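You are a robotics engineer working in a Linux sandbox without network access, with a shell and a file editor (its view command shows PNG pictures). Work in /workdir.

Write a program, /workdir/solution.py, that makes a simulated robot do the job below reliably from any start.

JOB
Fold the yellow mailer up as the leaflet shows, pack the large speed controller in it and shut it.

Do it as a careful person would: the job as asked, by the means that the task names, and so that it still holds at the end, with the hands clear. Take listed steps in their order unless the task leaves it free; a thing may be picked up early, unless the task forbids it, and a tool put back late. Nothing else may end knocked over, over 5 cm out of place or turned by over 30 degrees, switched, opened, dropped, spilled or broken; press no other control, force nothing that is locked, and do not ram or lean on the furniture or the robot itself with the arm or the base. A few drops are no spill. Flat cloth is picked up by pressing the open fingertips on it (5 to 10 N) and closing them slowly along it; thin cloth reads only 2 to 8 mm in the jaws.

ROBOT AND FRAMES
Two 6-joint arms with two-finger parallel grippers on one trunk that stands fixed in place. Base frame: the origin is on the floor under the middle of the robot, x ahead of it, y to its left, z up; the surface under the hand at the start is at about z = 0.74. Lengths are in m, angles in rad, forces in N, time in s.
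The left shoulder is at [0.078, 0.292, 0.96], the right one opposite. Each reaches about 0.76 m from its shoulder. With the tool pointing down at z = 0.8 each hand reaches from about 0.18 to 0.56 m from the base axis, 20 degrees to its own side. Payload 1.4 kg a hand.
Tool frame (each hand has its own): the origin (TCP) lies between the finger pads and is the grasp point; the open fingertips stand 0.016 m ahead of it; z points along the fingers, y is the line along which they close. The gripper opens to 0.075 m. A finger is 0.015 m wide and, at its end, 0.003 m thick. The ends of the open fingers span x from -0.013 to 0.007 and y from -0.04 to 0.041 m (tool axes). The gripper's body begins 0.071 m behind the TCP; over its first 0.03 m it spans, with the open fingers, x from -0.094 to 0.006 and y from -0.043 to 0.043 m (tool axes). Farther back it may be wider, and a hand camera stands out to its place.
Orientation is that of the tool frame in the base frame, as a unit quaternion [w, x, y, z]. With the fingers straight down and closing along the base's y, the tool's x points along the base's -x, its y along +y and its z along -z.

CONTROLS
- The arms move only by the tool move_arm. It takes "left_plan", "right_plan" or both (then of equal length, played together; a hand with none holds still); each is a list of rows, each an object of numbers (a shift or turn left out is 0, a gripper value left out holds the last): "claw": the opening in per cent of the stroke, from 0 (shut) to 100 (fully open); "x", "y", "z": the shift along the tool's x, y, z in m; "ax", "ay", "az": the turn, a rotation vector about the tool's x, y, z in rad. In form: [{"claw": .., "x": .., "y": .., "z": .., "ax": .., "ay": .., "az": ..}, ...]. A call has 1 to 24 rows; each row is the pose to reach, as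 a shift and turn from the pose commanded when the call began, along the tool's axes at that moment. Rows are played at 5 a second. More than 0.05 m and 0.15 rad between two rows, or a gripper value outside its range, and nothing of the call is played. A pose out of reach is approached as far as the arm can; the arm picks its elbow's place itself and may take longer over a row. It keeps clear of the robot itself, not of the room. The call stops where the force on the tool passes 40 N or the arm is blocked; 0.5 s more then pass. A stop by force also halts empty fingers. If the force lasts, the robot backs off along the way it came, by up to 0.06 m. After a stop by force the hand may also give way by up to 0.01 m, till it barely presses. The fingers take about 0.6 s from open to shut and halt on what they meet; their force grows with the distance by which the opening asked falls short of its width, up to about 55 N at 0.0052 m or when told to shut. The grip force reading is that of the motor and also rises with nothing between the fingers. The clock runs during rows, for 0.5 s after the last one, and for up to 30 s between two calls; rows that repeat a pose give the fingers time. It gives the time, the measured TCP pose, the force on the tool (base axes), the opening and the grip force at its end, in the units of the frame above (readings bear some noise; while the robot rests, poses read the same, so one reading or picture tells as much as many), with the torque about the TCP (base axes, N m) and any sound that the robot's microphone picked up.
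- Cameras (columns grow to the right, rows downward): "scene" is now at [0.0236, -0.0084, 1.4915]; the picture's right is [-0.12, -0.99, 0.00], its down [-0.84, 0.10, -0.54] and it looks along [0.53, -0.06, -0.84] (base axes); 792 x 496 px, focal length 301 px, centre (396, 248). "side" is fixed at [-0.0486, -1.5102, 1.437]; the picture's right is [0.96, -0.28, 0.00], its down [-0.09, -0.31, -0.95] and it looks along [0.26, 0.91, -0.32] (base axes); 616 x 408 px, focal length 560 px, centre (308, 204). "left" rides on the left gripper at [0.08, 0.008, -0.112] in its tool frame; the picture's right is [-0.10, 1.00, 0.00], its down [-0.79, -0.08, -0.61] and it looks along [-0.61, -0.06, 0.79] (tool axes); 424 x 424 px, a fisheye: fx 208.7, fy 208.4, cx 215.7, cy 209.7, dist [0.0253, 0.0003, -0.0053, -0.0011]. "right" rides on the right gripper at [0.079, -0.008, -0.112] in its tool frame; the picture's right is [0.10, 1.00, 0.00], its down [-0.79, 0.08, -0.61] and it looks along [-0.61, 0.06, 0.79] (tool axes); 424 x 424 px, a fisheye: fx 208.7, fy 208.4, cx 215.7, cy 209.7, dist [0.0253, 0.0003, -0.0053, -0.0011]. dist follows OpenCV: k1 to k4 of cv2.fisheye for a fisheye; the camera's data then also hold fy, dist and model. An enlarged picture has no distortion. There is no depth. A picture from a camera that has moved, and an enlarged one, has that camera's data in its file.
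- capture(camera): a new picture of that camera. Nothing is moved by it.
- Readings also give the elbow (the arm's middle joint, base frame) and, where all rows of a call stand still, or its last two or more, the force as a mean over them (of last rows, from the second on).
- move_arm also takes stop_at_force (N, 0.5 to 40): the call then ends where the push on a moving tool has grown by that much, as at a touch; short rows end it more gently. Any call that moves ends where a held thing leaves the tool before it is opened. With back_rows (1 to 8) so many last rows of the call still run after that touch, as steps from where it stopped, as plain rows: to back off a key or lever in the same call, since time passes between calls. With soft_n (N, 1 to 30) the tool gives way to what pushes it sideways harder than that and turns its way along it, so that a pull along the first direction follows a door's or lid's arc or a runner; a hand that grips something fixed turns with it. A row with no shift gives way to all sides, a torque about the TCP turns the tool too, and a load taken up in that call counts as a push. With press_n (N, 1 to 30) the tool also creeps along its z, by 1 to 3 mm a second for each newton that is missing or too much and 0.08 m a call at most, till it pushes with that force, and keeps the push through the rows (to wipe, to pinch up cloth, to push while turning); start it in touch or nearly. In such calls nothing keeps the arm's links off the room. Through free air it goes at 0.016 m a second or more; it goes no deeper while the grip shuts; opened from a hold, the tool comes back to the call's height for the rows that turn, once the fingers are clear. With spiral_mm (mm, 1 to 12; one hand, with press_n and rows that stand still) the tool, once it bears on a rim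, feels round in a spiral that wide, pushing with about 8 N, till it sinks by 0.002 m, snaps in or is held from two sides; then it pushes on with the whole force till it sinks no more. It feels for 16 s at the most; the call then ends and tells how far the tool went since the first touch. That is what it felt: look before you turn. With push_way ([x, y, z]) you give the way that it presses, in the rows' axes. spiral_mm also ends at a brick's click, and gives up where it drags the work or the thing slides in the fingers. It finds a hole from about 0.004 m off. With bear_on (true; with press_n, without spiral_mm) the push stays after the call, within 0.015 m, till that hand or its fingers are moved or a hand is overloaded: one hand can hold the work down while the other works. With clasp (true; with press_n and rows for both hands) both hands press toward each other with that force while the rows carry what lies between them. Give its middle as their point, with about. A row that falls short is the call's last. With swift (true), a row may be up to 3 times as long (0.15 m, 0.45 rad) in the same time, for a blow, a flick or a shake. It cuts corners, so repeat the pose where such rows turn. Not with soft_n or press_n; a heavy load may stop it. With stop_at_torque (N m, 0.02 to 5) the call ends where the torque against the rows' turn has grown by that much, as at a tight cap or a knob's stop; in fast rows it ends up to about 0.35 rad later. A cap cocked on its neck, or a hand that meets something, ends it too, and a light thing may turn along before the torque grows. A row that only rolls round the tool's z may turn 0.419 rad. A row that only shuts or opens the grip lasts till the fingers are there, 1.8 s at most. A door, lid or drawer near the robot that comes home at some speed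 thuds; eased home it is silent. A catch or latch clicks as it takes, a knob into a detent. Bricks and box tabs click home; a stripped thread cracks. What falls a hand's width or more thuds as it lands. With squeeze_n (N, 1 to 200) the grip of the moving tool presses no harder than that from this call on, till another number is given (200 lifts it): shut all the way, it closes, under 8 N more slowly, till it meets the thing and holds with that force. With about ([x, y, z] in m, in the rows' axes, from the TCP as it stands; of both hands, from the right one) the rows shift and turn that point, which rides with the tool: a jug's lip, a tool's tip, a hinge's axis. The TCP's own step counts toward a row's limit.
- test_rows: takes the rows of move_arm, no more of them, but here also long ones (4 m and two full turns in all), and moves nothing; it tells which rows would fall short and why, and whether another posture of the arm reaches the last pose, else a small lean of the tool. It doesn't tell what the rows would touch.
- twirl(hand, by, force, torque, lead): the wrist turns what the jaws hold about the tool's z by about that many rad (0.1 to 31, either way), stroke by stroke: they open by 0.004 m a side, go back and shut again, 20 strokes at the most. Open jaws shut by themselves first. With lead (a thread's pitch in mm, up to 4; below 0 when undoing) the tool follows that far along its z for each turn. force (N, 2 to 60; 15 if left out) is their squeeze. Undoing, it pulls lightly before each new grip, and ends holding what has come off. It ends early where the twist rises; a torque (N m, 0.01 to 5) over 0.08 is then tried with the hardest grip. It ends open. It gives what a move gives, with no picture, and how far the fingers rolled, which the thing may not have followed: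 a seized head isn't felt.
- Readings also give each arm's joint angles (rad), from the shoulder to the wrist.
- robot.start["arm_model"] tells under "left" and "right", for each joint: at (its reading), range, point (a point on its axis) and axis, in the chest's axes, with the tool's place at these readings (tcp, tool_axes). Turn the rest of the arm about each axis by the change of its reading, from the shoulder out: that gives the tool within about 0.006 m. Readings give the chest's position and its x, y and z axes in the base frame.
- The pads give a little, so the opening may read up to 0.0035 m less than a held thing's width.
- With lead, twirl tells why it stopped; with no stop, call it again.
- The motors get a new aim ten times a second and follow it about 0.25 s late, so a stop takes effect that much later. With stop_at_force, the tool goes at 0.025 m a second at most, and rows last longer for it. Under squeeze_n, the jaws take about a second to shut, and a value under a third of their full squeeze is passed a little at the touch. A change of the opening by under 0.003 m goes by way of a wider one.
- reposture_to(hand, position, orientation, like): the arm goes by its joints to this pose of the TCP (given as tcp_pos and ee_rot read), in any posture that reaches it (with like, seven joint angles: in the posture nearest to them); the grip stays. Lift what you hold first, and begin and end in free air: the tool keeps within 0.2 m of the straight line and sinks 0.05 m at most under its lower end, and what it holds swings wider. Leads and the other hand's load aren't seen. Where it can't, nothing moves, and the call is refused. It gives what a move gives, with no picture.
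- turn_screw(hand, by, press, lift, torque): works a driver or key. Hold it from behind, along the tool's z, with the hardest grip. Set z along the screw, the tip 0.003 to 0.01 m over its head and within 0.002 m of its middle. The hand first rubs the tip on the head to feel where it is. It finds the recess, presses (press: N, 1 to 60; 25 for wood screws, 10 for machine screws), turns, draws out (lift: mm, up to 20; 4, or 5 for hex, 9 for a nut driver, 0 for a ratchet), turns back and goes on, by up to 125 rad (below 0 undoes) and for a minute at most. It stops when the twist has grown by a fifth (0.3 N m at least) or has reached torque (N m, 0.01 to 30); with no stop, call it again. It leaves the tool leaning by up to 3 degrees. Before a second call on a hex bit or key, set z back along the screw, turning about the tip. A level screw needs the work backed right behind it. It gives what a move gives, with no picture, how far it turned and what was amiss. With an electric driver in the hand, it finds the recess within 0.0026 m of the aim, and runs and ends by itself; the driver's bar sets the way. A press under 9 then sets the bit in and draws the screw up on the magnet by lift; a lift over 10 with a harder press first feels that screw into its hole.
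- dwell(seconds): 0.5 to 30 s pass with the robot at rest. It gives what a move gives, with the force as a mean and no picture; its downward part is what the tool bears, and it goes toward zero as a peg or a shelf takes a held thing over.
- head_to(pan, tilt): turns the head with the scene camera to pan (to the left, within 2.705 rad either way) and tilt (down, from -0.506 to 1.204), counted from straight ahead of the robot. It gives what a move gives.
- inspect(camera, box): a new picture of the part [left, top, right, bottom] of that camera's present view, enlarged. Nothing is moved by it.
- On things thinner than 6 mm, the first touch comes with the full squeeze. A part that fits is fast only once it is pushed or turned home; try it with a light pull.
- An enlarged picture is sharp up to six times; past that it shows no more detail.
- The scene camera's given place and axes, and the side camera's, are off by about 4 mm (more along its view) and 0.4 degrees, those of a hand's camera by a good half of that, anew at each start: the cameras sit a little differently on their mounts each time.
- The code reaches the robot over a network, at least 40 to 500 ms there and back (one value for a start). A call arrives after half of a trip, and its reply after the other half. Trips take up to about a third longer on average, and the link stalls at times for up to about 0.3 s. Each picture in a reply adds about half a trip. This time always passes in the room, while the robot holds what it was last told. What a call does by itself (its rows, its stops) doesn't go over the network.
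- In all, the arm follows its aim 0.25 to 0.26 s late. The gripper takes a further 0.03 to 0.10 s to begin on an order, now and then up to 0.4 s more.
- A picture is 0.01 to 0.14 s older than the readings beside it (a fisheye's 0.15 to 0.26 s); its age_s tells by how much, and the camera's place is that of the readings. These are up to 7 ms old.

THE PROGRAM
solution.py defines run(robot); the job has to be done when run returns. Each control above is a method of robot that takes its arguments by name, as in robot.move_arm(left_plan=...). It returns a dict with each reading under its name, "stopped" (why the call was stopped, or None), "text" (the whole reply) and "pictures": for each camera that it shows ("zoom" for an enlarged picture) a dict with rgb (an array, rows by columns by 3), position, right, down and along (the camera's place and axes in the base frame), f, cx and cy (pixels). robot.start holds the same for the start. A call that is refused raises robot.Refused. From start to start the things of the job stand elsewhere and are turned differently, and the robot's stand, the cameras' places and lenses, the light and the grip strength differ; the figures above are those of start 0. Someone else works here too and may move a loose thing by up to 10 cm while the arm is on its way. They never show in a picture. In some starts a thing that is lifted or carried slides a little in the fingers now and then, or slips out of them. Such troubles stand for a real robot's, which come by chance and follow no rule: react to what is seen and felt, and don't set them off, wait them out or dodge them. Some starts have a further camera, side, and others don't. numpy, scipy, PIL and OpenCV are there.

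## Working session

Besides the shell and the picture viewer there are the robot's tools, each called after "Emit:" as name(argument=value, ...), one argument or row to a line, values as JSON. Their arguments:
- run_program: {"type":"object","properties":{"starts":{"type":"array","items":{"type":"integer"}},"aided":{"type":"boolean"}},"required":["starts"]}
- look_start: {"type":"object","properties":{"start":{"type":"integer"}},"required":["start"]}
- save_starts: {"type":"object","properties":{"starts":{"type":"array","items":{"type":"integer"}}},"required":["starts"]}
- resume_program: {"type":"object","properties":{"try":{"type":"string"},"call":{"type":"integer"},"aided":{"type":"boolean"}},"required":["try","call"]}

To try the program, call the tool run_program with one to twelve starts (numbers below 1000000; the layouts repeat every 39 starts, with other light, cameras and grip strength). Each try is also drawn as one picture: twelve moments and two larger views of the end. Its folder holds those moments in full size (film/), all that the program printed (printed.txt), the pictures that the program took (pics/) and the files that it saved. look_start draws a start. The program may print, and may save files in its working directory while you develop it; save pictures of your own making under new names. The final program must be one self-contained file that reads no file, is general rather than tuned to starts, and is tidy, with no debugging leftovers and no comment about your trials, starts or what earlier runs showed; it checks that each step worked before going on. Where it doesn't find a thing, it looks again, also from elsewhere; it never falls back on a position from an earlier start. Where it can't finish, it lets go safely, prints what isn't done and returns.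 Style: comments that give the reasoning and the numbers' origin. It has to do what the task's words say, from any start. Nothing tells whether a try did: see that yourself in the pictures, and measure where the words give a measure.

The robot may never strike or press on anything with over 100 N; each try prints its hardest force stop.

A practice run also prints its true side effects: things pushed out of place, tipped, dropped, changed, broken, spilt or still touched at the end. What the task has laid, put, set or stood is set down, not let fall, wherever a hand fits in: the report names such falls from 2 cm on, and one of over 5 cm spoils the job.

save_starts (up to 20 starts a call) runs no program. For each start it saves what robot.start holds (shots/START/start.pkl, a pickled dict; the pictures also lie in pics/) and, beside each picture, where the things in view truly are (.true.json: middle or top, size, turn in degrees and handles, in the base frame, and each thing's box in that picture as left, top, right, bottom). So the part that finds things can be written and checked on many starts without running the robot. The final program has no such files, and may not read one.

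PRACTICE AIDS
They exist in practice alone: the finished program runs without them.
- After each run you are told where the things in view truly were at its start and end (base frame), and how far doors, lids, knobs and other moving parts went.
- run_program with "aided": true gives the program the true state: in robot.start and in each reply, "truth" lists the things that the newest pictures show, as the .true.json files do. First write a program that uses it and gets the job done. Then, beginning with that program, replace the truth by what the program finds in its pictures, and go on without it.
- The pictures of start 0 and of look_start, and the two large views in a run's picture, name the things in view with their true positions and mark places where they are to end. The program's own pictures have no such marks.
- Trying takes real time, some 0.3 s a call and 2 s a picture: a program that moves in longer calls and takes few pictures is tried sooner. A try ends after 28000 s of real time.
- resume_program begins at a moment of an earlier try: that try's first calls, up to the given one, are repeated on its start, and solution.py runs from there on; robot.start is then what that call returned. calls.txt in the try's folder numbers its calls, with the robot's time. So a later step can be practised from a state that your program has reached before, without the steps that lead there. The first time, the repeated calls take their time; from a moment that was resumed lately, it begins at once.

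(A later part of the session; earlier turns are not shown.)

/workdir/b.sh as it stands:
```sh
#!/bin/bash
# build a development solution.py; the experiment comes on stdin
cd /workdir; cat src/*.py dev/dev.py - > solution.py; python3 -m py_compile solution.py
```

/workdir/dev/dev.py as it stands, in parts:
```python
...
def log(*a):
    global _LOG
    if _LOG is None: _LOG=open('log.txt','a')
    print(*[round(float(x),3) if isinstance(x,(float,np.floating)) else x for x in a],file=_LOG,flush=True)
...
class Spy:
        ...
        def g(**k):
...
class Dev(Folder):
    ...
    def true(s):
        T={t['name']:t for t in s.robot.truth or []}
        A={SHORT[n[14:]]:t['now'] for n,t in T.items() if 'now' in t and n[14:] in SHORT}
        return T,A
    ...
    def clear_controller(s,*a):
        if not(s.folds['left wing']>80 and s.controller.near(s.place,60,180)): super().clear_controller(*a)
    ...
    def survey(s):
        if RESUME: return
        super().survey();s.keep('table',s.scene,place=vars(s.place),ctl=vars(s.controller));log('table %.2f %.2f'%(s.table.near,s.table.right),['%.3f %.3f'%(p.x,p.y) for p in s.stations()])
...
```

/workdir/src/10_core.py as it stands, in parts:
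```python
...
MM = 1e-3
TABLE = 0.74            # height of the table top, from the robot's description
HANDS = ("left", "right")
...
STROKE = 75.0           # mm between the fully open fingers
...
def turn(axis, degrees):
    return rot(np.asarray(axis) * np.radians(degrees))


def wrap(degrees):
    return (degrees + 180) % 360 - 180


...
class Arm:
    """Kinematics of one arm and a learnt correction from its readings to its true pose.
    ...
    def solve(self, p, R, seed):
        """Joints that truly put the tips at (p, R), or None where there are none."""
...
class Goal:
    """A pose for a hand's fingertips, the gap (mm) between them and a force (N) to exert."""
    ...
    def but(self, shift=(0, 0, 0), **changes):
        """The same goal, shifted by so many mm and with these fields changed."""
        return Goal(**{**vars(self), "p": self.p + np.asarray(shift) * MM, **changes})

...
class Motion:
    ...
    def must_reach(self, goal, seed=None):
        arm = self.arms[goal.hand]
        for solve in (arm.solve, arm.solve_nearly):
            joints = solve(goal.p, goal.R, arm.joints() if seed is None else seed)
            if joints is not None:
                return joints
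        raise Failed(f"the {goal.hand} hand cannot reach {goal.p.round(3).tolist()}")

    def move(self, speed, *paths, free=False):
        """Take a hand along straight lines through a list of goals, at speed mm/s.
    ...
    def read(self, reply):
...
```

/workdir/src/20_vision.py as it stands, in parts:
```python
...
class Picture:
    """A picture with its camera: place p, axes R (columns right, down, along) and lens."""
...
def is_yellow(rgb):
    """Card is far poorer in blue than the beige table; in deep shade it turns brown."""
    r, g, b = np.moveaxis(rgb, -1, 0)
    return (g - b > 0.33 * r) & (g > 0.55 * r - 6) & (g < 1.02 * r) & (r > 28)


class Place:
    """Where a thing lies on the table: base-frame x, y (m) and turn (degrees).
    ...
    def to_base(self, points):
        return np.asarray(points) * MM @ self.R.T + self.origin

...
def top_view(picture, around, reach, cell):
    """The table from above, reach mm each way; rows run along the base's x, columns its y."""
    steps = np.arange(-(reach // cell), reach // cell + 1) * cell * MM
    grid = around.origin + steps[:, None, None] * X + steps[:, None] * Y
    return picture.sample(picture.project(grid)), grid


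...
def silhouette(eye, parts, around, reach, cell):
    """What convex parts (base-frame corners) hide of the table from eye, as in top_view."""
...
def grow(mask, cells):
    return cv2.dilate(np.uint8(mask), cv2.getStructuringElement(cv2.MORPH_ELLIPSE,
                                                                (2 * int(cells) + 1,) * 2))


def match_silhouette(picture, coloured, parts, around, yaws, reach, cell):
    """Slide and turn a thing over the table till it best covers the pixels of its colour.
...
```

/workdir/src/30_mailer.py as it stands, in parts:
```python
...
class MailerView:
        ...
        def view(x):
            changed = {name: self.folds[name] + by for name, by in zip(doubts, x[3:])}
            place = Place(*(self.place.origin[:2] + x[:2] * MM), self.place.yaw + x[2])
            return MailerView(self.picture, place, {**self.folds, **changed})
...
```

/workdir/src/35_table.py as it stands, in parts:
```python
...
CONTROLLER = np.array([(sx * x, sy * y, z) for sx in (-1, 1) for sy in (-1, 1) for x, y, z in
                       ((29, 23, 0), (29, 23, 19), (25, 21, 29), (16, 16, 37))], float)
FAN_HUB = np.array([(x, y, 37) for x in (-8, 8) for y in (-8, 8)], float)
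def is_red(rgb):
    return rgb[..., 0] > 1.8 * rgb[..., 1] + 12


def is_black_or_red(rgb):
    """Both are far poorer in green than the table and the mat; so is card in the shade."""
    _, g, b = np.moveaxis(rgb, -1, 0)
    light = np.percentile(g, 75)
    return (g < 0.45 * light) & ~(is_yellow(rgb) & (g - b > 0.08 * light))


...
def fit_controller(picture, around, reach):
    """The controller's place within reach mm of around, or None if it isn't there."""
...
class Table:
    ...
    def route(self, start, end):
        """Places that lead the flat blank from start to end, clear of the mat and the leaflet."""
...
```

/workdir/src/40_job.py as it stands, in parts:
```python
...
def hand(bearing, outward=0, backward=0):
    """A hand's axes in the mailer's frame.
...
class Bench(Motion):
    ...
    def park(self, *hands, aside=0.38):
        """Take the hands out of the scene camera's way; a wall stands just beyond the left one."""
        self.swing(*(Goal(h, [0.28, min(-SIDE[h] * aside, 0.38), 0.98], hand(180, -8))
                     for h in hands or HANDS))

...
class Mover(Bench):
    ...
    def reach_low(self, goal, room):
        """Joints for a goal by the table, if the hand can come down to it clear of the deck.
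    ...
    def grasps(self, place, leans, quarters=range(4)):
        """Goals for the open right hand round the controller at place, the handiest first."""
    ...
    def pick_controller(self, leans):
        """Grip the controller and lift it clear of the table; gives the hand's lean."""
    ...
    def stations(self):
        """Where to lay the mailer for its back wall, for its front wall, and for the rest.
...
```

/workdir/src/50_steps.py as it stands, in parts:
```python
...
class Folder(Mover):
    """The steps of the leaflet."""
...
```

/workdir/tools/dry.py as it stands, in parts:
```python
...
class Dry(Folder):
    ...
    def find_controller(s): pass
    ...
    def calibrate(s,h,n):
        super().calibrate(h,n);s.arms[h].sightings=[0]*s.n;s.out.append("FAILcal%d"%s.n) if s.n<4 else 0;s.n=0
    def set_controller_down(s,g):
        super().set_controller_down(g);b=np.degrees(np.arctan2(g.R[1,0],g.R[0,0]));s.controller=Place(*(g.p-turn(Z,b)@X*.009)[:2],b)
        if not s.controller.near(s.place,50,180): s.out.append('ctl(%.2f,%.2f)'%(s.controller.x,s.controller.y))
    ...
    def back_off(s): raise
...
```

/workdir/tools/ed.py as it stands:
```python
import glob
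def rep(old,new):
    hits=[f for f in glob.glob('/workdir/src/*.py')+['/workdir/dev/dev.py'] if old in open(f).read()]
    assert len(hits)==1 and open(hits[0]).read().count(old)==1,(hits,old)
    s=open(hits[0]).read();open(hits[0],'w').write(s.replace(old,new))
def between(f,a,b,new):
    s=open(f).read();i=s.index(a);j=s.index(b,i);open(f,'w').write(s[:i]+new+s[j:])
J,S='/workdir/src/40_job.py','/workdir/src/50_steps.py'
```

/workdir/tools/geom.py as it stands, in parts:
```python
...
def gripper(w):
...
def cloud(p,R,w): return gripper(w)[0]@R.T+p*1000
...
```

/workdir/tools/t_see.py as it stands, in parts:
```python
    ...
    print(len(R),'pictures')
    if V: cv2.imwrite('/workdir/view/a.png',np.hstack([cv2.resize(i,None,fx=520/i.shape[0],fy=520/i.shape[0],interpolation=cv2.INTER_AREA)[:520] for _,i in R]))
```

```bash
cd /workdir && grep -h "    def find_controller" -A32 src/40_job.py; awk '/def grasp_axes|def grasps|def pick_controller|def take_controller/{f=1} f' src/40_job.py | head -0; grep -n "    def " src/40_job.py | sed -n '20,60p'; ls runs/109_start187/pics | grep png | tail -12 | tr '\n' ' '; echo; ls runs/109_start190/pics | grep png | head -30 | tr '\n' ' '; awk '/def pack/{f=1} /def way_behind/{f=0} f' src/50_steps.py
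```

```text
    def find_controller(self):
        """Find the controller anywhere on the table; if need be, with the hands elsewhere."""
        def guesses():
            for aside in (None, 0.52, 0.3):
                if aside:
                    self.park(aside=aside)
                if self.controller:
                    yield self.controller
                yield from spot_controller(self.overview())
        for rough in guesses():
            picture = self.close_up(rough.to_base(CONTROLLER), 45)
            self.controller = fit_controller(picture, rough, 40)
            if self.controller:
                return
        raise Failed("the speed controller is not to be seen")

    def see(self, *choices):
        """Measure the mailer's place and folds; each of choices lists folds to pick from."""
        corners = np.vstack([np.vstack(panel_corners({**self.folds, **choice}))
                             for choice in [{}] + sum(choices, [])[::5]])
        # A crease that has never been bent stays flat; a bent one is slack by some degrees.
        doubts = {name: 8 if abs(angle) > 2 else 1 for name, angle in self.folds.items()}
        doubts["floor"] = 3 if 2 < self.folds["back"] < 70 else 0.1
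        for aside in (None, 0.38, 0.52):
            if aside:
                self.park(aside=aside)
                self.place = self.spot_mailer()
            picture = self.close_up(self.place.to_base(corners), 20)
            view = fit_mailer(picture, self.place, {**self.folds, "floor": 0}, doubts, choices)
            if view.share_found() > 0.4:
                self.place, self.folds = view.place, view.folds
                return
        raise Failed("the mailer is not to be seen as it should be")
194:    def ensure(self, what, done, step, look, tries=3):
227:    def reach_low(self, goal, room):
240:    def slide_path(self, h, places, longest):
242:        def drawback(option):
273:    def slide_blank(self, route):
282:    def slide(self, paths, end):
301:    def grasps(self, place, leans, quarters=range(4)):
317:    def pick_controller(self, leans):
344:    def set_controller_down(self, goal):
354:    def clearance(self, route, stations):
360:    def clear_controller(self, route, stations):
365:        def best_spot(lean):
377:        def is_aside():
383:        def set_aside():
390:    def survey(self):
402:    def stations(self):
419:    def lay_out(self, station, later):
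421:        def stroke():
427:        def look():
446:    def shift(self, station):
448:        def stroke():
489_scene.png 490_zoom.png 491_zoom.png 492_zoom.png 494_scene.png 495_zoom.png 496_zoom.png 497_zoom.png 499_scene.png 500_zoom.png 501_zoom.png 502_zoom.png 
000_left.png 000_right.png 000_scene.png 000_side.png 003_scene.png 004_zoom.png 005_scene.png 006_zoom.png 008_left.png 011_left.png 013_left.png 016_left.png 020_right.png 022_right.png 025_right.png 027_right.png 031_right.png 038_zoom.png 039_scene.png 040_zoom.png 046_zoom.png 053_zoom.png 059_zoom.png 066_zoom.png 072_zoom.png 078_scene.png 079_zoom.png 080_zoom.png 086_zoom.png 092_zoom.png     def pack(self):
        def is_inside():
            x, y, _ = self.place.to_own(self.controller.origin)
            return abs(x) < 35 and -8 < y < 45      # which leaves wings and flap their way down

        def step():
            if self.controller.near(self.place, 90, 180):
                self.swing(self.at("right", (0, -70, 100), hand(270, 0, -30), 60))
            else:
                self.clear_controller([], [self.place])
            # At this lean the hand fits between the front wall and the upright lid.
            R = hand(270, 0, -self.pick_controller([30]))
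            # Low over the table, over the side wall in front of the wing, and in.
            way = [(150, -15, 30), (145, -38, 84), (0, -38, 84)]
            if not self.controller.near(self.place, 90, 180):
                self.move(90, [self.at("right", p, R) for p in way + [(0, -4, 72)]])
            self.settle("right")
            self.set_controller_down(self.at("right", (0, -4, 13), R))
            self.move(120, [self.at("right", (x, -70, 100), R, 60) for x in (0, 150)])
            self.ready("right")

        def look():
            self.see()
            self.find_controller()
        self.find_controller()
        self.ensure("pack the speed controller", is_inside, step, look, 4)
```

```bash
cd /workdir && sed -n 301,389p src/40_job.py; awk '/^CONTROLLER/{f=1} /^class Table/{f=0} f' src/35_table.py src/30_mailer.py | head -90; python3 - <<'E'
import cv2,numpy as np
fs=['187/pics/489_scene','187/pics/490_zoom','187/pics/488_zoom','190/pics/006_zoom','190/pics/031_right','190/pics/039_scene']
T=[]
for f in fs:
    im=cv2.imread('/workdir/runs/109_start%s.png'%f)
    if im is None: im=np.zeros((9,9,3),'u1')
    if 'scene' in f: im=im[100:350,230:630]
    s=min(420/im.shape[1],300/im.shape[0]);im=cv2.resize(im,None,fx=s,fy=s,interpolation=cv2.INTER_AREA)
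    t=np.zeros((300,420,3),'u1');t[:im.shape[0],:im.shape[1]]=im;cv2.putText(t,f,(4,16),0,.5,(255,255,255),1);T.append(t)
cv2.imwrite('/workdir/view/a.png',np.vstack([np.hstack(T[:3]),np.hstack(T[3:])]))
E
```

```text
    def grasps(self, place, leans, quarters=range(4)):
        """Goals for the open right hand round the controller at place, the handiest first."""
        toward_foot = self.arms["right"].points[0] - place.origin
        home = np.degrees(np.arctan2(toward_foot[1], toward_foot[0]))
        options = []
        for lean in leans:
            for quarter in quarters:
                way = turn(Z, place.yaw + 90 * quarter)
                # Low on its base, and off its middle toward the straight side of the fingers.
                goal = Goal("right", place.origin + way @ [9 * MM, 0, 10 * MM],
                            way @ hand(0, lean), STROKE)
                if self.reach_low(goal, 5) is not None:
                    awkward = abs(wrap(place.yaw + 90 * quarter - home)) + 2 * abs(lean - 30)
                    options.append((awkward + 30 * (quarter % 2), lean, goal))
        return [option[1:] for option in sorted(options, key=lambda option: option[0])]

    def pick_controller(self, leans):
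        """Grip the controller and lift it clear of the table; gives the hand's lean."""
        options = self.grasps(self.controller, leans)
        if not options:
            raise Failed("the speed controller is out of reach")
        lean, goal = options[self.bad_grasps % len(options)]
        self.swing(goal.but(65 * Z))
        # It may have been moved meanwhile, so the hand's own camera has the last word.
        seen = fit_controller(self.hand_picture("right"), self.controller, 25)
        if not seen:
            raise Failed("the speed controller is no longer where it was")
        self.bad_grasps += 1    # till it holds; so a grasp that fails is not simply repeated
        change = turn(Z, wrap(2 * (seen.yaw - self.controller.yaw)) / 2)
        goal = goal.but(p=seen.origin + change @ (goal.p - self.controller.origin),
                        R=change @ goal.R)
        self.move(60, goal.but(40 * Z), free=True)
        self.settle("right")
        self.move(35, goal)
        if self.arms["right"].pose()[0][2] > goal.p[2] + 8 * MM:
            raise Failed("a finger came down on something")
        self.grip("right", 0, squeeze_n=35)
        if not 38 < self.arms["right"].width < 62:      # it is 46 mm wide and 58 mm long
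            raise Failed("the fingers missed the speed controller")
        self.carrying, self.bad_grasps = True, 0
        self.move(40, goal.but(18 * Z, gap=0))
        return lean

    def set_controller_down(self, goal):
        self.move(40, goal.but(10 * Z, gap=0))
        self.move(15, [goal.but(gap=0), goal.but(gap=0, push=-4 * Z)])
        self.carrying, self.controller = False, Place(*goal.p[:2])
        gap = min(STROKE, self.arms["right"].width + 18)
        self.options = {"squeeze_n": 200}
        self.move(15, goal.but(gap=0))
        self.grip("right", gap)
        self.move(60, goal.but(65 * Z, gap=gap))

    def clearance(self, route, stations):
        """For each cell of the table, how far (mm) it is from the card's way and the work."""
        parts = [place.to_base(part) for place in route for part in panel_corners({})]
        needed = self.table.mask(parts + [place.to_base(ELBOW_ROOM) for place in stations])
        return cv2.distanceTransform(1 - needed, cv2.DIST_L2, 5) * Table.CELL

    def clear_controller(self, route, stations):
        """Set the controller aside if it is in the way, or awkward to pack from where it lies."""
        clearance = self.clearance(route, stations)
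        free = cv2.distanceTransform(np.uint8(~self.table.taken), cv2.DIST_L2, 5) * Table.CELL

        def best_spot(lean):
            """The hand's goal on the clearest free spot in reach; 40 mm clear all corners."""
            room, spots = np.minimum(clearance, free)[::3, ::3], self.table.grid[::3, ::3]
            far = np.linalg.norm((spots - self.arms["right"].points[0])[..., :2], axis=-1)
            handy = (far > 0.25) & (far < 0.46 + 0.2 * np.sin(np.radians(lean)))
            merit = np.minimum(room, 55) - 50 * np.linalg.norm(spots - [0.5, -0.1, TABLE], axis=-1)
            handy &= np.minimum(free, self.clearance([self.place], []))[::3, ::3] > 45
            for x, y, _ in spots[handy][np.argsort(-merit[handy])[:100]]:
                for _, goal in self.grasps(Place(x, y, 190), [lean], [0]):
                    return goal
            raise Failed("there is no free spot in reach")

        def is_aside():
            cell = np.linalg.norm(self.table.grid - self.controller.origin, axis=-1).argmin()
            return self.grasps(self.controller, [30]) and (
                clearance.flat[cell] > 40
                or self.controller.near(Place(*best_spot(30).p[:2]), 25, 180))

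        def set_aside():
            goal = best_spot(self.pick_controller([30, 15, 0, -15, -30, -36, -42, 42, 52]))
            self.move(80, goal.but(18 * Z, gap=0))
            self.set_controller_down(goal)
            self.park("right")
        self.ensure("set the speed controller aside", is_aside, set_aside, self.find_controller, 6)

CONTROLLER = np.array([(sx * x, sy * y, z) for sx in (-1, 1) for sy in (-1, 1) for x, y, z in
                       ((29, 23, 0), (29, 23, 19), (25, 21, 29), (16, 16, 37))], float)
FAN_HUB = np.array([(x, y, 37) for x in (-8, 8) for y in (-8, 8)], float)


def is_red(rgb):
    return rgb[..., 0] > 1.8 * rgb[..., 1] + 12


def is_black_or_red(rgb):
    """Both are far poorer in green than the table and the mat; so is card in the shade."""
    _, g, b = np.moveaxis(rgb, -1, 0)
    light = np.percentile(g, 75)
    return (g < 0.45 * light) & ~(is_yellow(rgb) & (g - b > 0.08 * light))


def spot_controller(picture):
    """The middles of the three patches most like the controller: small, dark, partly red."""
    view, grid = top_view(picture, MIDDLE, 450, 3)
    dark, red = np.float32(is_black_or_red(view)), np.float32(is_red(view))
    core, wide = cv2.blur(dark, (15, 15)), cv2.blur(dark, (41, 41))
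    score = core - wide + np.interp(cv2.blur(red, (15, 15)), (0, 0.1, 0.5, 0.7), (-1, 0, 0, -1))
    for _ in range(3):
        behind = grid[np.unravel_index(score.argmax(), score.shape)]
        score[np.linalg.norm(grid - behind, axis=-1) < 0.05] = -2
        # Its middle is 19 mm above the table, so nearer to the camera than the patch it hides.
        yield Place(*(behind + (picture.p - behind) * 19 * MM / (picture.p[2] - TABLE))[:2])


def fit_controller(picture, around, reach):
    """The controller's place within reach mm of around, or None if it isn't there."""
    share, place = match_silhouette(picture, is_black_or_red, [CONTROLLER], around,
                                    range(0, 180, 3), reach, 1)
    # A third of it looks red, but not the hub of its fan; a motor is red in the middle.
    red = is_red(top_view(picture, place, 80, 1)[0])
    whole, hub = (red[silhouette(picture.p, [place.to_base(part)], place, 80, 1) > 0].mean()
                  for part in (CONTROLLER, FAN_HUB))
    least = 0.08 if picture.dist is None else 0.02      # a hand's fisheye blurs the red fins
    return place if share > 0.55 and least < whole < 0.55 and hub < 0.5 else None
```

View /workdir/view/a.png

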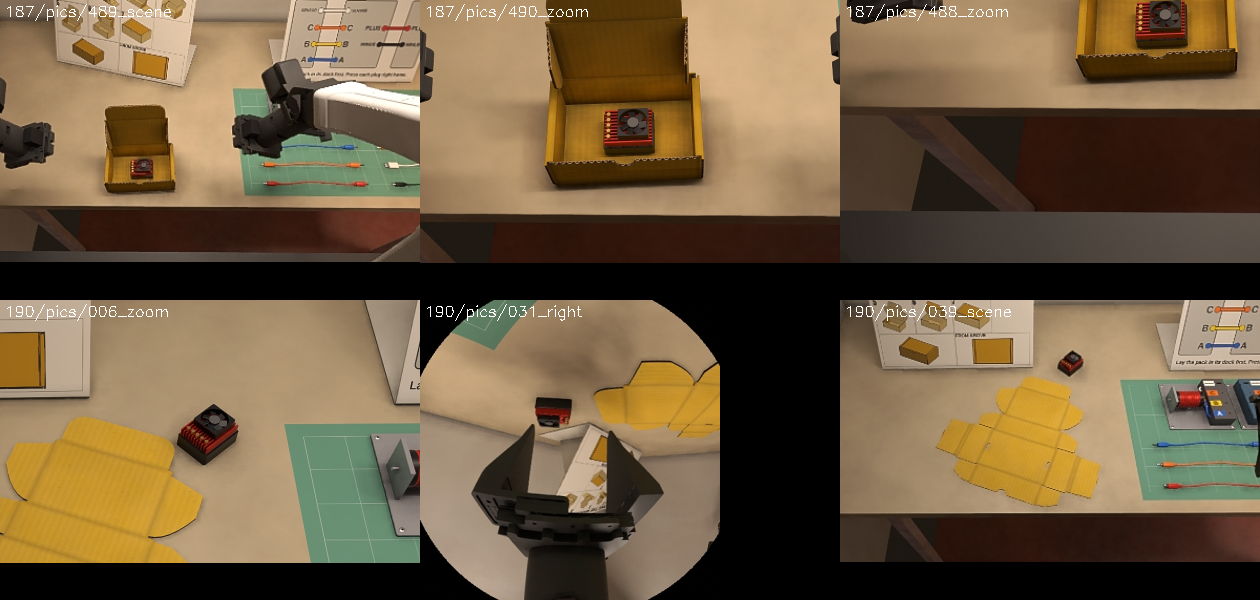

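```bash
cd /workdir && cat > /tmp/t187.py <<'E'
import json,glob,sys,pickle
exec(''.join(open(f).read() for f in sorted(glob.glob('/workdir/src/*.py'))))
def load(f):
    d=json.load(open(f[:-4]+'.json'));d['rgb']=cv2.imread(f)[...,::-1];return d
f='/workdir/runs/109_start187/pics/490_zoom.png'
print(open(f[:-4]+'.json').read()[:500])
E
python3 /tmp/t187.py; ls runs/109_start187/pics | grep png | tail -20 | head -9 | tr '\n' ' '; ls runs/*/ctl_*.pkl | wc -l; ls runs/*/hand_*.pkl | wc -l; ls tools; grep -h "    def close_up" -A16 src/40_job.py
```

```text
{"position": [0.021, 0.0001, 1.4883], "right": [0.001, -1.0, 0.0], "down": [-0.8677, -0.0009, -0.497], "along": [0.497, 0.0005, -0.8677], "f": 1330.4, "cx": 531.1, "cy": 190.4, "age_s": 0.036}
476_zoom.png 477_scene.png 478_zoom.png 479_zoom.png 480_zoom.png 482_right.png 487_zoom.png 488_zoom.png 489_scene.png 931
550
bw.py
cal6.py
cal6b.py
cal6c.py
dry.py
ed.py
ends.py
env.py
geom.py
lib.py
load6.py
lt.py
montage.py
outline.py
plan.py
pre.py
reach.py
rect.py
show.py
spots.py
t_ctl.py
t_ctl2.py
t_see.py
t_table.py
tk.py
tk2.py
tops.py
    def close_up(self, points, margin):
        """An enlarged scene picture that holds these base-frame points."""
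        pixels = self.scene.project(points)
        low = np.clip(pixels.min(axis=0) - margin, 0, self.scene.size - 20)
        high = np.clip(pixels.max(axis=0) + margin, low + 20, self.scene.size)
        reply = self.robot.inspect(camera="scene", box=[int(v) for v in (*low, *high)])
        picture = Picture(reply["pictures"]["zoom"])
        picture.nudge(self.scene_error)
        return picture

    def hand_picture(self, h):
        picture = Picture(self.robot.capture(camera=h)["pictures"][h])
        picture.p, picture.R = self.arms[h].camera_pose()
        return picture

    def spot_mailer(self):
        """The mailer's rough place, anywhere on the table."""
```

```bash
cd /workdir && cat tools/t_ctl2.py | cut -c1-220; cat > /tmp/t187.py <<'E'
import json,glob,sys,pickle
exec(''.join(open(f).read() for f in sorted(glob.glob('/workdir/src/*.py'))))
def load(f):
    d=json.load(open(f[:-4]+'.json'));d['rgb']=cv2.imread(f)[...,::-1];return Picture(d)
T=[]
for n in (488,490):
    picture=load('/workdir/runs/109_start187/pics/%d_zoom.png'%n);around=Place(.39,.083)
    share, place = match_silhouette(picture, is_black_or_red, [CONTROLLER], around,range(0, 180, 3), 40, 1)
    red = is_red(top_view(picture, place, 80, 1)[0])
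    print(n,share,place.x,place.y,place.yaw,[red[silhouette(picture.p, [place.to_base(part)], place, 80, 1) > 0].mean() for part in (CONTROLLER, FAN_HUB)])
    v=top_view(picture,around,110,1)[0];T.append(np.hstack([v,*[np.dstack([m*255]*3) for m in(is_black_or_red(v),is_red(v))]]))
cv2.imwrite('/workdir/view/a.png',np.hstack(T)[...,::-1])
E
python3 /tmp/t187.py; grep -n "head_to" runs/109_start187/calls.txt src/*.py; grep -h "    def overview" -A14 src/40_job.py
```

```text
import sys,glob;exec(open('/workdir/tools/t_see.py').read().split("V='-v'")[0])
def one(f):
    d,p=load(f);c=d['truth'][0].get('large speed controller')
    if not d['place']: return None
    r=Place(d['place']['x'],d['place']['y'],d['place']['yaw'])
    share,q=match_silhouette(p,is_black_or_red,[CONTROLLER],r,range(0,180,3),30,1)
    tv=top_view(p,q,80,1)[0]
    red=is_red(tv)[silhouette(p.p,[q.to_base(CONTROLLER)],q,80,1)>0].mean()
    hub=np.array([(x,y,37) for x in(-8,8) for y in(-8,8)],float)
    m=silhouette(p.p,[q.to_base(hub)],q,80,1)>0
    return f[5:-4],share,red,is_red(tv)[m].mean(),q.y
R=[r for r in Pool().map(one,sorted(glob.glob('runs/*/ctl_*.pkl')+glob.glob('runs/*/hand_*.pkl'))) if r]
for kind in('ctl','hand'):
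    A=np.array([r[1:4] for r in R if kind in r[0] and not r[0].startswith('080')]);print(kind,len(A),np.percentile(A,[0,3,50,97,100],axis=0).round(2).T)
print([(r[0][12:],np.round(r[1:4],2).tolist()) for r in R if r[0].startswith('080')])
print([(r[0],np.round(r[1:4],2).tolist()) for r in R if not r[0].startswith('080') and (r[1]<.75 or r[3]>.3)][:14])
488 0.5881723307465881 0.43 0.08700000000000001 90 [np.float64(0.16596417281348788), np.float64(0.0)]
490 0.5199457259158752 0.405 0.08600000000000001 96 [np.float64(0.3669084071984958), np.float64(0.1724137931034483)]
runs/109_start187/calls.txt:2:2 4.8 s head_to
src/40_job.py:394:            self.robot.head_to(pan=pan, tilt=1.05)
    def overview(self):
        self.scene = Picture(self.robot.capture(camera="scene")["pictures"]["scene"])
        self.scene.nudge(self.scene_error)
        return self.scene

    def close_up(self, points, margin):
        """An enlarged scene picture that holds these base-frame points."""
        pixels = self.scene.project(points)
        low = np.clip(pixels.min(axis=0) - margin, 0, self.scene.size - 20)
        high = np.clip(pixels.max(axis=0) + margin, low + 20, self.scene.size)
        reply = self.robot.inspect(camera="scene", box=[int(v) for v in (*low, *high)])
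        picture = Picture(reply["pictures"]["zoom"])
        picture.nudge(self.scene_error)
        return picture
[ WARN:0@0.466] global loadsave.cpp:1063 imwrite_ Unsupported depth image for selected encoder is fallbacked to CV_8U.
```

View /workdir/view/a.png

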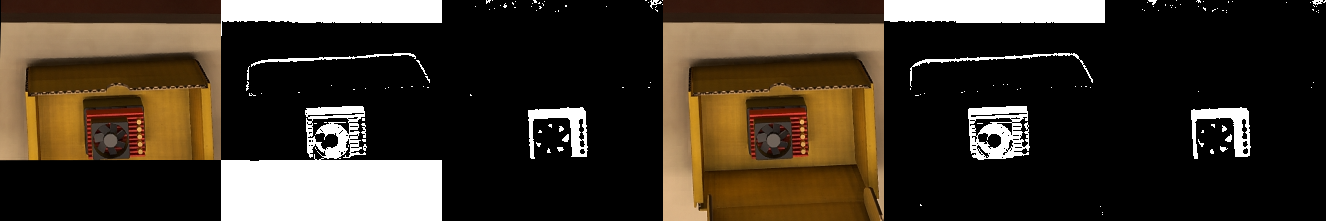

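```bash
cd /workdir && cat > tools/t_ctl3.py <<'E'
import sys,glob,json;exec(open('/workdir/tools/t_see.py').read().split("V='-v'")[0])
def new(rgb): return is_black_or_red(rgb)|is_red(rgb)
def stats(p,r,f,reach=30):
    share,q=match_silhouette(p,f,[CONTROLLER],r,range(0,180,3),reach,1)
    tv=top_view(p,q,80,1)[0];S=silhouette(p.p,[q.to_base(CONTROLLER)],q,80,1);H=silhouette(p.p,[q.to_base(FAN_HUB)],q,80,1)
    ring=grow(S,12)>grow(S,4)
    return [share,is_red(tv)[S>0].mean(),is_red(tv)[H>0].mean(),f(tv)[ring].mean()],q
def one(f):
    d,p=load(f);c=d['truth'][0].get('large speed controller');m=d['truth'][0].get('yellow mailer')
    if not d['place'] or not c or c['tilt']>5: return None
    r=Place(d['place']['x'],d['place']['y'],d['place']['yaw'])
    if np.hypot(*(r.origin[:2]-c['centre'][:2]))>.025: return None
    (a,qa),(b,qb)=stats(p,r,is_black_or_red),stats(p,r,new)
    kind='hand' if 'hand_' in f else 'box' if c['centre'][2]>.7595 else 'ctl'
    return f[5:-4],kind,a[:1]+b+[np.linalg.norm(qa.origin-qb.origin)*1000,abs(wrap(2*(qa.yaw-c['yaw'])))/2,abs(wrap(2*(qb.yaw-c['yaw'])))/2]
F=[f for f in sorted(glob.glob('runs/*/ctl_*.pkl')+glob.glob('runs/*/hand_*.pkl')) if f[5:8]>'080']
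R=[r for r in Pool().map(one,F) if r]
print('old share, new share, red, hub, ring, shift, yawerr old, new')
for kind in('ctl','box','hand'):
    A=np.array([r[2] for r in R if r[1]==kind]);print(kind,len(A),np.percentile(A,[0,3,50,97,100],axis=0).round(2).T.tolist())
def png(f):
    d=json.load(open(f[:-4]+'.json'));d['rgb']=cv2.imread(f)[...,::-1];return Picture(d)
for n in (476,478,479,480,490,491,492):
    p=png('runs/109_start187/pics/%d_zoom.png'%n);ray=p.R@np.r_[(p.size/2-p.centre)/p.focal,1];g=p.p+ray*(.759-p.p[2])/ray[2]
    for f in(is_black_or_red,new):
        s,q=stats(p,Place(*g[:2]),f,40);print(n,np.round(s,2),round(q.x,3),round(q.y,3),end=' | ')
    print()
E
time python3 tools/t_ctl3.py
```

```text
old share, new share, red, hub, ring, shift, yawerr old, new
ctl 830 [[0.66, 0.67, 0.85, 0.88, 0.89], [0.74, 0.75, 0.85, 0.88, 0.89], [0.0, 0.2, 0.3, 0.36, 0.39], [0.0, 0.0, 0.07, 0.17, 0.67], [0.0, 0.0, 0.0, 0.33, 0.71], [0.0, 0.0, 0.0, 1.0, 28.07], [0.0, 0.0, 1.0, 4.0, 85.0], [0.0, 0.0, 1.0, 4.0, 85.0]]
box 58 [[0.42, 0.44, 0.57, 0.66, 0.71], [0.52, 0.54, 0.63, 0.71, 0.77], [0.23, 0.24, 0.28, 0.39, 0.39], [0.0, 0.0, 0.09, 0.19, 0.23], [0.0, 0.0, 0.0, 0.02, 0.02], [0.0, 0.0, 0.0, 1.0, 5.0], [0.0, 0.0, 2.0, 4.0, 4.0], [0.0, 0.0, 2.0, 4.0, 4.0]]
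hand 513 [[0.0, 0.01, 0.59, 0.93, 0.95], [0.0, 0.01, 0.63, 0.93, 0.95], [0.0, 0.0, 0.12, 0.34, 0.44], [nan, nan, nan, nan, nan], [0.0, 0.0, 0.01, 0.1, 0.62], [0.0, 0.0, 0.0, 0.0, 2.24], [0.0, 0.0, 5.0, 75.64, 89.0], [0.0, 0.0, 5.0, 75.64, 89.0]]
476 [0.55 0.37 0.18 0.  ] 0.408 0.064 | 476 [0.62 0.37 0.18 0.  ] 0.408 0.064 | 
478 [0.55 0.38 0.19 0.  ] 0.408 0.063 | 478 [0.62 0.38 0.19 0.  ] 0.408 0.063 | 
479 [0.79 0.04 0.02 0.69] 0.214 -0.002 | 479 [0.79 0.04 0.02 0.69] 0.214 -0.002 | 
480 [0.79 0.13 0.22 0.7 ] 0.271 0.19 | 480 [0.79 0.13 0.22 0.7 ] 0.271 0.19 | 
490 [0.52 0.37 0.17 0.  ] 0.405 0.086 | 490 [0.59 0.37 0.17 0.  ] 0.405 0.086 | 
491 [0.81 0.06 0.19 0.69] 0.267 -0.413 | 491 [0.81 0.06 0.19 0.69] 0.267 -0.413 | 
492 [0.79 0.04 0.02 0.69] 0.214 -0.002 | 492 [0.79 0.04 0.02 0.69] 0.214 -0.002 | /workdir/tools/t_ctl3.py:7: RuntimeWarning: Mean of empty slice.
  return [share,is_red(tv)[S>0].mean(),is_red(tv)[H>0].mean(),f(tv)[ring].mean()],q
numpy/_core/_methods.py:144: RuntimeWarning: invalid value encountered in scalar divide
  ret = ret.dtype.type(ret / rcount)
/workdir/tools/t_ctl3.py:7: RuntimeWarning: Mean of empty slice.
  return [share,is_red(tv)[S>0].mean(),is_red(tv)[H>0].mean(),f(tv)[ring].mean()],q
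numpy/_core/_methods.py:144: RuntimeWarning: invalid value encountered in scalar divide
  ret = ret.dtype.type(ret / rcount)

real	3m25.798s
user	5m22.556s
sys	0m3.627s
```

```bash
cd /workdir && PYTHONPATH=tools python3 - <<'E'
from ed import *
rep("""    return (g < 0.45 * light) & ~(is_yellow(rgb) & (g - b > 0.08 * light))
""","""    return is_red(rgb) | (g < 0.45 * light) & ~(is_yellow(rgb) & (g - b > 0.08 * light))
""")
rep("""    # A third of it looks red, but not the hub of its fan; a motor is red in the middle.
    red = is_red(top_view(picture, place, 80, 1)[0])
    whole, hub = (red[silhouette(picture.p, [place.to_base(part)], place, 80, 1) > 0].mean()
                  for part in (CONTROLLER, FAN_HUB))
    least = 0.08 if picture.dist is None else 0.02      # a hand's fisheye blurs the red fins
    return place if share > 0.55 and least < whole < 0.55 and hub < 0.5 else None
""","""    view = top_view(picture, place, 80, 1)[0]
    whole, hub = (silhouette(picture.p, [place.to_base(part)], place, 80, 1) > 0
                  for part in (CONTROLLER, FAN_HUB))
    # It has light surroundings, unlike a patch of floor; card all round tints its sides brown.
    border = grow(whole, 12) > grow(whole, 4)
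    if (is_black_or_red(view)[border].mean() > 0.55
            or share < (0.4 if is_yellow(view[border]).mean() > 0.7 else 0.55)):
        return None
    # A third of it looks red, but not the hub of its fan; a motor is red in the middle.
    red = is_red(view)
    least = 0.08 if picture.dist is None else 0.02      # a hand's fisheye blurs the red fins
    return place if least < red[whole].mean() < 0.55 and red[hub].mean() < 0.5 else None
""")
E
sed -n 390,445p src/40_job.py
cat > /tmp/env.py <<'E'
import sys,pickle,glob,json
exec(''.join(open(f).read() for f in sorted(glob.glob('/workdir/src/*.py'))));exec(open('/workdir/tools/geom.py').read())
st=pickle.load(open('/workdir/shots/34/start.pkl','rb'));a=Arm(st,'right');foot=a.points[0]
def far(lean,off,z):
    q=a.q0;best=0
    for d in np.arange(.40,.80,.005):
        u=turn(Z,12)@X;p=np.r_[(foot+d*u)[:2],TABLE+z*MM];R=turn(Z,12+off+(180 if lean>0 else 0))@hand(0,lean)
        s=a.solve(p,R,q)
        if s is not None: q=s;best=d;low=cloud(p,R,75)[gripper(75)[0][:,2]<-30,2].min()-740
    return '%.3f(%.0f)'%(best,low) if best else '-'
for lean,z in((30,10),(42,10),(52,10),(56,20),(60,25),(-30,10),(-42,10),(-48,20),(-52,25)): print(lean,z,[far(lean,o,z) for o in(-45,-30,-15,0,15,30,45)])
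D=[]
for n in range(39):
    d=json.load(open(f'/workdir/shots/{n}/pics/000_scene.true.json'));d=d if isinstance(d,list) else d['things'];c=[t for t in d if t['name']=='large speed controller'][0]['centre'];D.append(round(float(np.hypot(*(c[:2]-foot[:2]))),2))
print(sorted(D))
E
python3 /tmp/env.py
```

```text
    def survey(self):
        """Find the blank, the controller and the room on the table; look round if need be."""
        self.park()
        for pan in (0, 0.4, -0.4):
            self.robot.head_to(pan=pan, tilt=1.05)
            with suppress(Failed):
                self.find_blank()
                self.find_controller()
                self.table = Table(self.scene, self.place, self.controller)
                return
        raise Failed("could not find the flat mailer and the speed controller")

    def stations(self):
        """Where to lay the mailer for its back wall, for its front wall, and for the rest.

        Both hands reach all of it when its lid points away from the robot and it lies a little
        to the left; the fingers need 215 mm of bare table beside its middle.
        """
        y = max(0.065, self.table.right + 0.215)
        behind = np.array([(x, 290 if x < 0 else 270, 0) for x in range(-180, 71, 10)])
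        farthest = 0.36 + self.table.room_behind(Place(0.36, y, -90).to_base(behind))
        back = max(np.clip(farthest, 0.285, 0.35), self.table.near + 0.055)
        # The hand that pries the front wall is clear of the deck and within reach between
        # 0.33 and 0.41 m, and its outer finger must be well on the table or well off its edge.
        front = max(0.35, self.table.near + 0.122)
        if front > 0.39:
            front = self.table.near + 0.072
        return Place(back, y, -90), Place(front, y, -90), Place(0.395, 0.065, -87)

    def lay_out(self, station, later):
        """Bring the flat blank to its station, and calibrate both arms on it."""
        def stroke():
            route = self.table.route(self.place, station)
            self.clear_controller(route, [station, *later])
            self.slide_blank(route)
            self.park()

        def look():
            self.find_blank()
            self.find_controller()
        for h in HANDS:
            self.calibrate(h, 4)
        for _ in range(3):
            self.ensure("slide the mailer into reach", lambda: self.place.near(station, 10, 4),
                        stroke, look, 12)
            self.clear_controller([station], [station, *later])
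            for h in HANDS:
                self.calibrate(h, 9)
            before = self.place
            self.see()
            if self.place.near(before, 3, 1) and all(len(arm.sightings) >= 5
                                                     for arm in self.arms.values()):
                return
            look()
        raise Failed("could not calibrate the hands on the flat mailer")

30 10 ['0.590(36)', '0.605(36)', '0.615(36)', '0.615(36)', '0.615(36)', '0.605(36)', '0.590(36)']
42 10 ['0.625(31)', '0.645(31)', '0.660(31)', '0.665(31)', '0.660(31)', '0.645(31)', '0.625(31)']
52 10 ['0.650(5)', '0.680(5)', '0.695(5)', '0.700(5)', '0.695(5)', '0.680(5)', '0.650(5)']
56 20 ['0.660(4)', '0.690(4)', '0.710(4)', '0.715(4)', '0.710(4)', '0.690(4)', '0.660(4)']
60 25 ['0.670(-2)', '0.700(-2)', '0.720(-2)', '0.725(-2)', '0.720(-2)', '0.700(-2)', '0.670(-2)']
-30 10 ['-', '-', '-', '-', '-', '-', '-']
-42 10 ['-', '-', '-', '-', '-', '-', '-']
-48 20 ['-', '-', '-', '-', '-', '-', '-']
-52 25 ['-', '-', '-', '-', '-', '-', '-']
[0.26, 0.28, 0.28, 0.28, 0.3, 0.3, 0.31, 0.32, 0.33, 0.35, 0.35, 0.36, 0.36, 0.37, 0.37, 0.39, 0.4, 0.41, 0.43, 0.43, 0.43, 0.43, 0.44, 0.45, 0.46, 0.48, 0.48, 0.49, 0.49, 0.49, 0.51, 0.51, 0.52, 0.53, 0.53, 0.54, 0.54, 0.61, 0.62]
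```

```bash
cd /workdir && PYTHONPATH=tools python3 - <<'E'
from ed import *
rep("""        for lean in leans:
            for quarter in quarters:
                way = turn(Z, place.yaw + 90 * quarter)
                # Low on its base, and off its middle toward the straight side of the fingers.
                goal = Goal("right", place.origin + way @ [9 * MM, 0, 10 * MM],
                            way @ hand(0, lean), STROKE)
                if self.reach_low(goal, 5) is not None:
                    awkward = abs(wrap(place.yaw + 90 * quarter - home)) + 2 * abs(lean - 30)
                    options.append((awkward + 30 * (quarter % 2), lean, goal))
""","""        for lean, quarter in product(leans, quarters):
            way = turn(Z, place.yaw + 90 * quarter)
            # At full stretch the hand grips higher, which keeps its camera off the table, and
            # may come askew: the closing fingers then turn the controller square.
            height, skews = (20, (0, -20, 20)) if lean > 45 else (10, [0])
            for askew in skews:
                # On its base, and off its middle toward the straight side of the fingers.
                goal = Goal("right", place.origin + way @ [9 * MM, 0, height * MM],
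                            turn(Z, askew) @ way @ hand(0, lean), STROKE)
                if self.reach_low(goal, 5) is not None:
                    awkward = abs(wrap(place.yaw + 90 * quarter - home)) + 2 * abs(lean - 30)
                    options.append((awkward + 30 * (quarter % 2) + 3 * abs(askew), lean, goal))
""")
rep("-42, 42, 52]","-42, 42, 54]")
E
cat > /tmp/mc.py <<'E'
import sys,pickle,glob,json
from multiprocessing import Pool
exec(''.join(open(f).read() for f in sorted(glob.glob('/workdir/src/*.py'))))
class R_:
    def __init__(s,st): s.start=st
def one(n):
    st=pickle.load(open(f'/workdir/shots/{n}/start.pkl','rb'));j=Folder(R_(st));a=j.arms['right']
    a.reading=a.command=j.must_reach(Goal('right',[0.28,-.38,0.98],hand(180,-8)))
    d=json.load(open(f'/workdir/shots/{n}/pics/000_scene.true.json'));d=d if isinstance(d,list) else d['things'];c=[t for t in d if t['name']=='large speed controller'][0]
    bad=[]
    for r in(.065,.1):
        for b in range(0,360,30):
            p=c['centre']+r*turn(Z,b)@X
            if not j.grasps(Place(*p[:2],c['yaw']),[30]) and not j.grasps(Place(*p[:2],c['yaw']),[15,0,-15,-30,-36,-42,42,54]): bad.append('%.2f,%.2f'%tuple(p[:2]))
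    return n,bad
for n,bad in Pool().map(one,range(39)):
    if bad: print(n,*bad)
E
time python3 /tmp/mc.py
```

```text
17 0.17,-0.01 0.16,-0.04 0.17,-0.08 0.18,0.04 0.14,0.00 0.12,-0.04 0.14,-0.10 0.17,-0.13
23 0.20,0.01 0.19,-0.04
27 0.66,0.08 0.64,0.13 0.61,0.17
real	0m34.216s
user	1m4.087s
sys	0m0.185s
```

```bash
cd /workdir && ./b.sh <<'E'
TRUST=False
def experiment(j):
    j.survey();back,front,rest=j.stations()
    for h in HANDS: j.calibrate(h,4)
    j.clear_controller(j.table.route(j.place,back),[back,front,rest])
E
cat > /tmp/t4.py <<'E'
import sys,glob,json;exec(open('/workdir/tools/t_see.py').read().split("V='-v'")[0])
def one(f):
    d,p=load(f);c=d['truth'][0].get('large speed controller')
    if not d['place'] or not c or c['tilt']>5: return None
    r=Place(d['place']['x'],d['place']['y'],d['place']['yaw'])
    box=c['centre'][2]>.7595
    if np.hypot(*(r.origin[:2]-c['centre'][:2]))>.025 or not box and hash(f)%2: return None
    return f[5:-4],box,fit_controller(p,r,40) is not None
R=[r for r in Pool().map(one,[f for f in sorted(glob.glob('runs/*/ctl_*.pkl')) if f[5:8]>'080']) if r]
print(len(R),sum(r[1] for r in R),[r for r in R if not r[2]])
def png(f):
    d=json.load(open(f[:-4]+'.json'));d['rgb']=cv2.imread(f)[...,::-1];return Picture(d)
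for n in (476,478,479,480,488,490,491,492,495,496,497):
    p=png('runs/109_start187/pics/%d_zoom.png'%n);ray=p.R@np.r_[(p.size/2-p.centre)/p.focal,1];g=p.p+ray*(.759-p.p[2])/ray[2]
    q=fit_controller(p,Place(*g[:2]),40);print(n,q and q.origin[:2].round(3),end='; ')
E
python3 /tmp/t4.py
```

```text
465 58 [('097_start42/ctl_0398', False, False), ('098_start89/ctl_0462', False, False), ('106_start81/ctl_0259', False, False), ('106_start81/ctl_0305', False, False)]
476 [0.408 0.064]; 478 [0.408 0.063]; 479 None; 480 None; 488 None; 490 [0.405 0.086]; 491 None; 492 None; 495 [0.405 0.086]; 496 None; 497 None; 
```

Emit:
run_program(
  starts=[190],
  aided=true,
)

```text
start 190: the program ran to its end; ended at 61 s after 33 calls; force stops 0; side effects: none; picture: runs/110_start190/film.png
truly, at the start (base frame, m): yellow mailer middle [0.444, 0.002, 0.741], turned -110.0 degrees; large speed controller middle [0.657, -0.182, 0.758], turned 132.0 degrees; yellow mailer inside top [0.448, 0.001, 0.743], turned -110.0 degrees; yellow mailer right front ear middle [0.337, -0.067, 0.741], turned to -0.0 degrees (shut 90.0, open 0.0); yellow mailer left front ear middle [0.408, 0.125, 0.741], turned to -0.0 degrees (shut 90.0, open 0.0); yellow mailer right inner wall middle [0.385, -0.156, 0.741], turned to -0.0 degrees (shut 90.0, open 0.0); yellow mailer right wall top middle [0.395, -0.129, 0.741], turned to -0.0 degrees (shut 90.0, open 0.0); yellow mailer front wall middle [0.372, 0.029, 0.741], turned to 0.0 degrees (shut 90.0, open 0.0); yellow mailer right outer wall middle [0.406, -0.101, 0.741], turned to -0.0 degrees (shut 90.0, open 0.0); yellow mailer left outer wall middle [0.483, 0.105, 0.741], turned to -0.0 degrees (shut 90.0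, open 0.0); yellow mailer right back ear middle [0.48, -0.12, 0.741], turned to 0.0 degrees (shut 90.0, open 0.0); yellow mailer left wall top middle [0.493, 0.133, 0.741], turned to -0.0 degrees (shut 90.0, open 0.0); yellow mailer left inner wall middle [0.503, 0.16, 0.741], turned to -0.0 degrees (shut 90.0, open 0.0); red plug middle [0.362, -0.351, 0.746], turned 0.0 degrees; yellow mailer back wall middle [0.518, -0.025, 0.741], turned to -0.0 degrees (shut 90.0, open 0.0); orange plug middle [0.417, -0.348, 0.746], turned 0.0 degrees
truly, at the end (base frame, m): yellow mailer middle [0.444, 0.002, 0.741], turned -110.0 degrees; large speed controller middle [0.576, -0.236, 0.758], turned 133.0 degrees; yellow mailer inside top [0.448, 0.001, 0.743], turned -110.0 degrees; red plug middle [0.362, -0.351, 0.746], turned 0.0 degrees; red lead middle [0.365, -0.465, 0.743]; orange plug middle [0.417, -0.348, 0.746], turned 0.0 degrees; orange lead middle [0.42, -0.465, 0.743]; blue plug middle [0.472, -0.348, 0.746], turned 0.0 degrees; red plug middle [0.362, -0.579, 0.746], turned -180.0 degrees; blue lead middle [0.475, -0.465, 0.743]; orange plug middle [0.417, -0.581, 0.746], turned -180.0 degrees; yellow mailer right inner wall middle [0.385, -0.156, 0.741], turned to -0.0 degrees (shut 90.0, open 0.0); yellow mailer right wall top middle [0.395, -0.129, 0.741], turned to -0.0 degrees (shut 90.0, open 0.0); blue plug middle [0.472, -0.581, 0.746], turned -180.0 degrees; yellow mailer left front ear middle [0.408, 0.125, 0.741], turned to -0.0 degrees (shut 90.0, open 0.0); yellow mailer right outer wall middle [0.406, -0.101, 0.741], turned to -0.0 degrees (shut 90.0, open 0.0)
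truly, parts that move: yellow mailer right front ear turns from 90 (shut) to 0 (open) degrees: -0 at the start, -0 to -0 on the way, -0 at the end; yellow mailer left front ear turns from 90 (shut) to 0 (open) degrees: -0 at the start, -0 to -0 on the way, -0 at the end; yellow mailer right inner wall turns from 90 (shut) to 0 (open) degrees: -0 at the start, -0 to -0 on the way, -0 at the end; yellow mailer right wall top turns from 90 (shut) to 0 (open) degrees: -0 at the start, -0 to -0 on the way, -0 at the end; yellow mailer front wall turns from 90 (shut) to 0 (open) degrees: 0 at the start, 0 to 0 on the way, 0 at the end; yellow mailer right outer wall turns from 90 (shut) to 0 (open) degrees: -0 at the start, -0 to -0 on the way, -0 at the end; yellow mailer left outer wall turns from 90 (shut) to 0 (open) degrees: -0 at the start, -0 to -0 on the way, -0 at the end; yellow mailer right back ear turns from 90 (shut) to 0 (open) degrees: 0 at the start, 0 to 0 on the way, 0 at the end
```

```bash
cd /workdir && grep "ctl\|TROUBLE" runs/110_start190/log.txt | cut -c1-150; python3 - <<'E'
import pickle,cv2,numpy as np
T=[cv2.resize(pickle.load(open('/workdir/runs/%s.pkl'%f,'rb'))['pic']['rgb'],(260,170),interpolation=cv2.INTER_AREA) for f in('097_start42/ctl_0398','098_start89/ctl_0462','106_start81/ctl_0259','106_start81/ctl_0305')]
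cv2.imwrite('/workdir/view/a.png',np.hstack(T)[...,::-1])
E
./b.sh <<'E'
TRUST=False
def experiment(j):
    j.survey();back,front,rest=j.stations()
    for h in HANDS: j.calibrate(h,4)
    for k,(x,y,yaw) in enumerate(((.735,-.147,135),(.74,-.16,100),(.72,-.15,70))):
        for _ in range(3):
            try: j.pick_controller([54]);break
            except Failed as e: log('FAIL',e);j.back_off();j.find_controller()
        g=j.grasps(Place(x,y,yaw),[54])[0][1]
        j.move(80,g.but(18*Z,gap=0));j.set_controller_down(g);j.park('right');j.find_controller()
        j.bad_grasps=1+k%2;log('options',len(j.grasps(j.controller,[42,54])))
        j.clear_controller(j.table.route(j.place,back),[back,front,rest])
E
```

```text
6 ctl 0.663 -0.185 135 ([0.657, -0.182, 0.758], 132.0, 0)
  TROUBLE ['set_aside'] Failed('the speed controller is no longer where it was')
33 ctl 0.582 -0.239 135 ([0.576, -0.236, 0.758], 133.0, 0)
```

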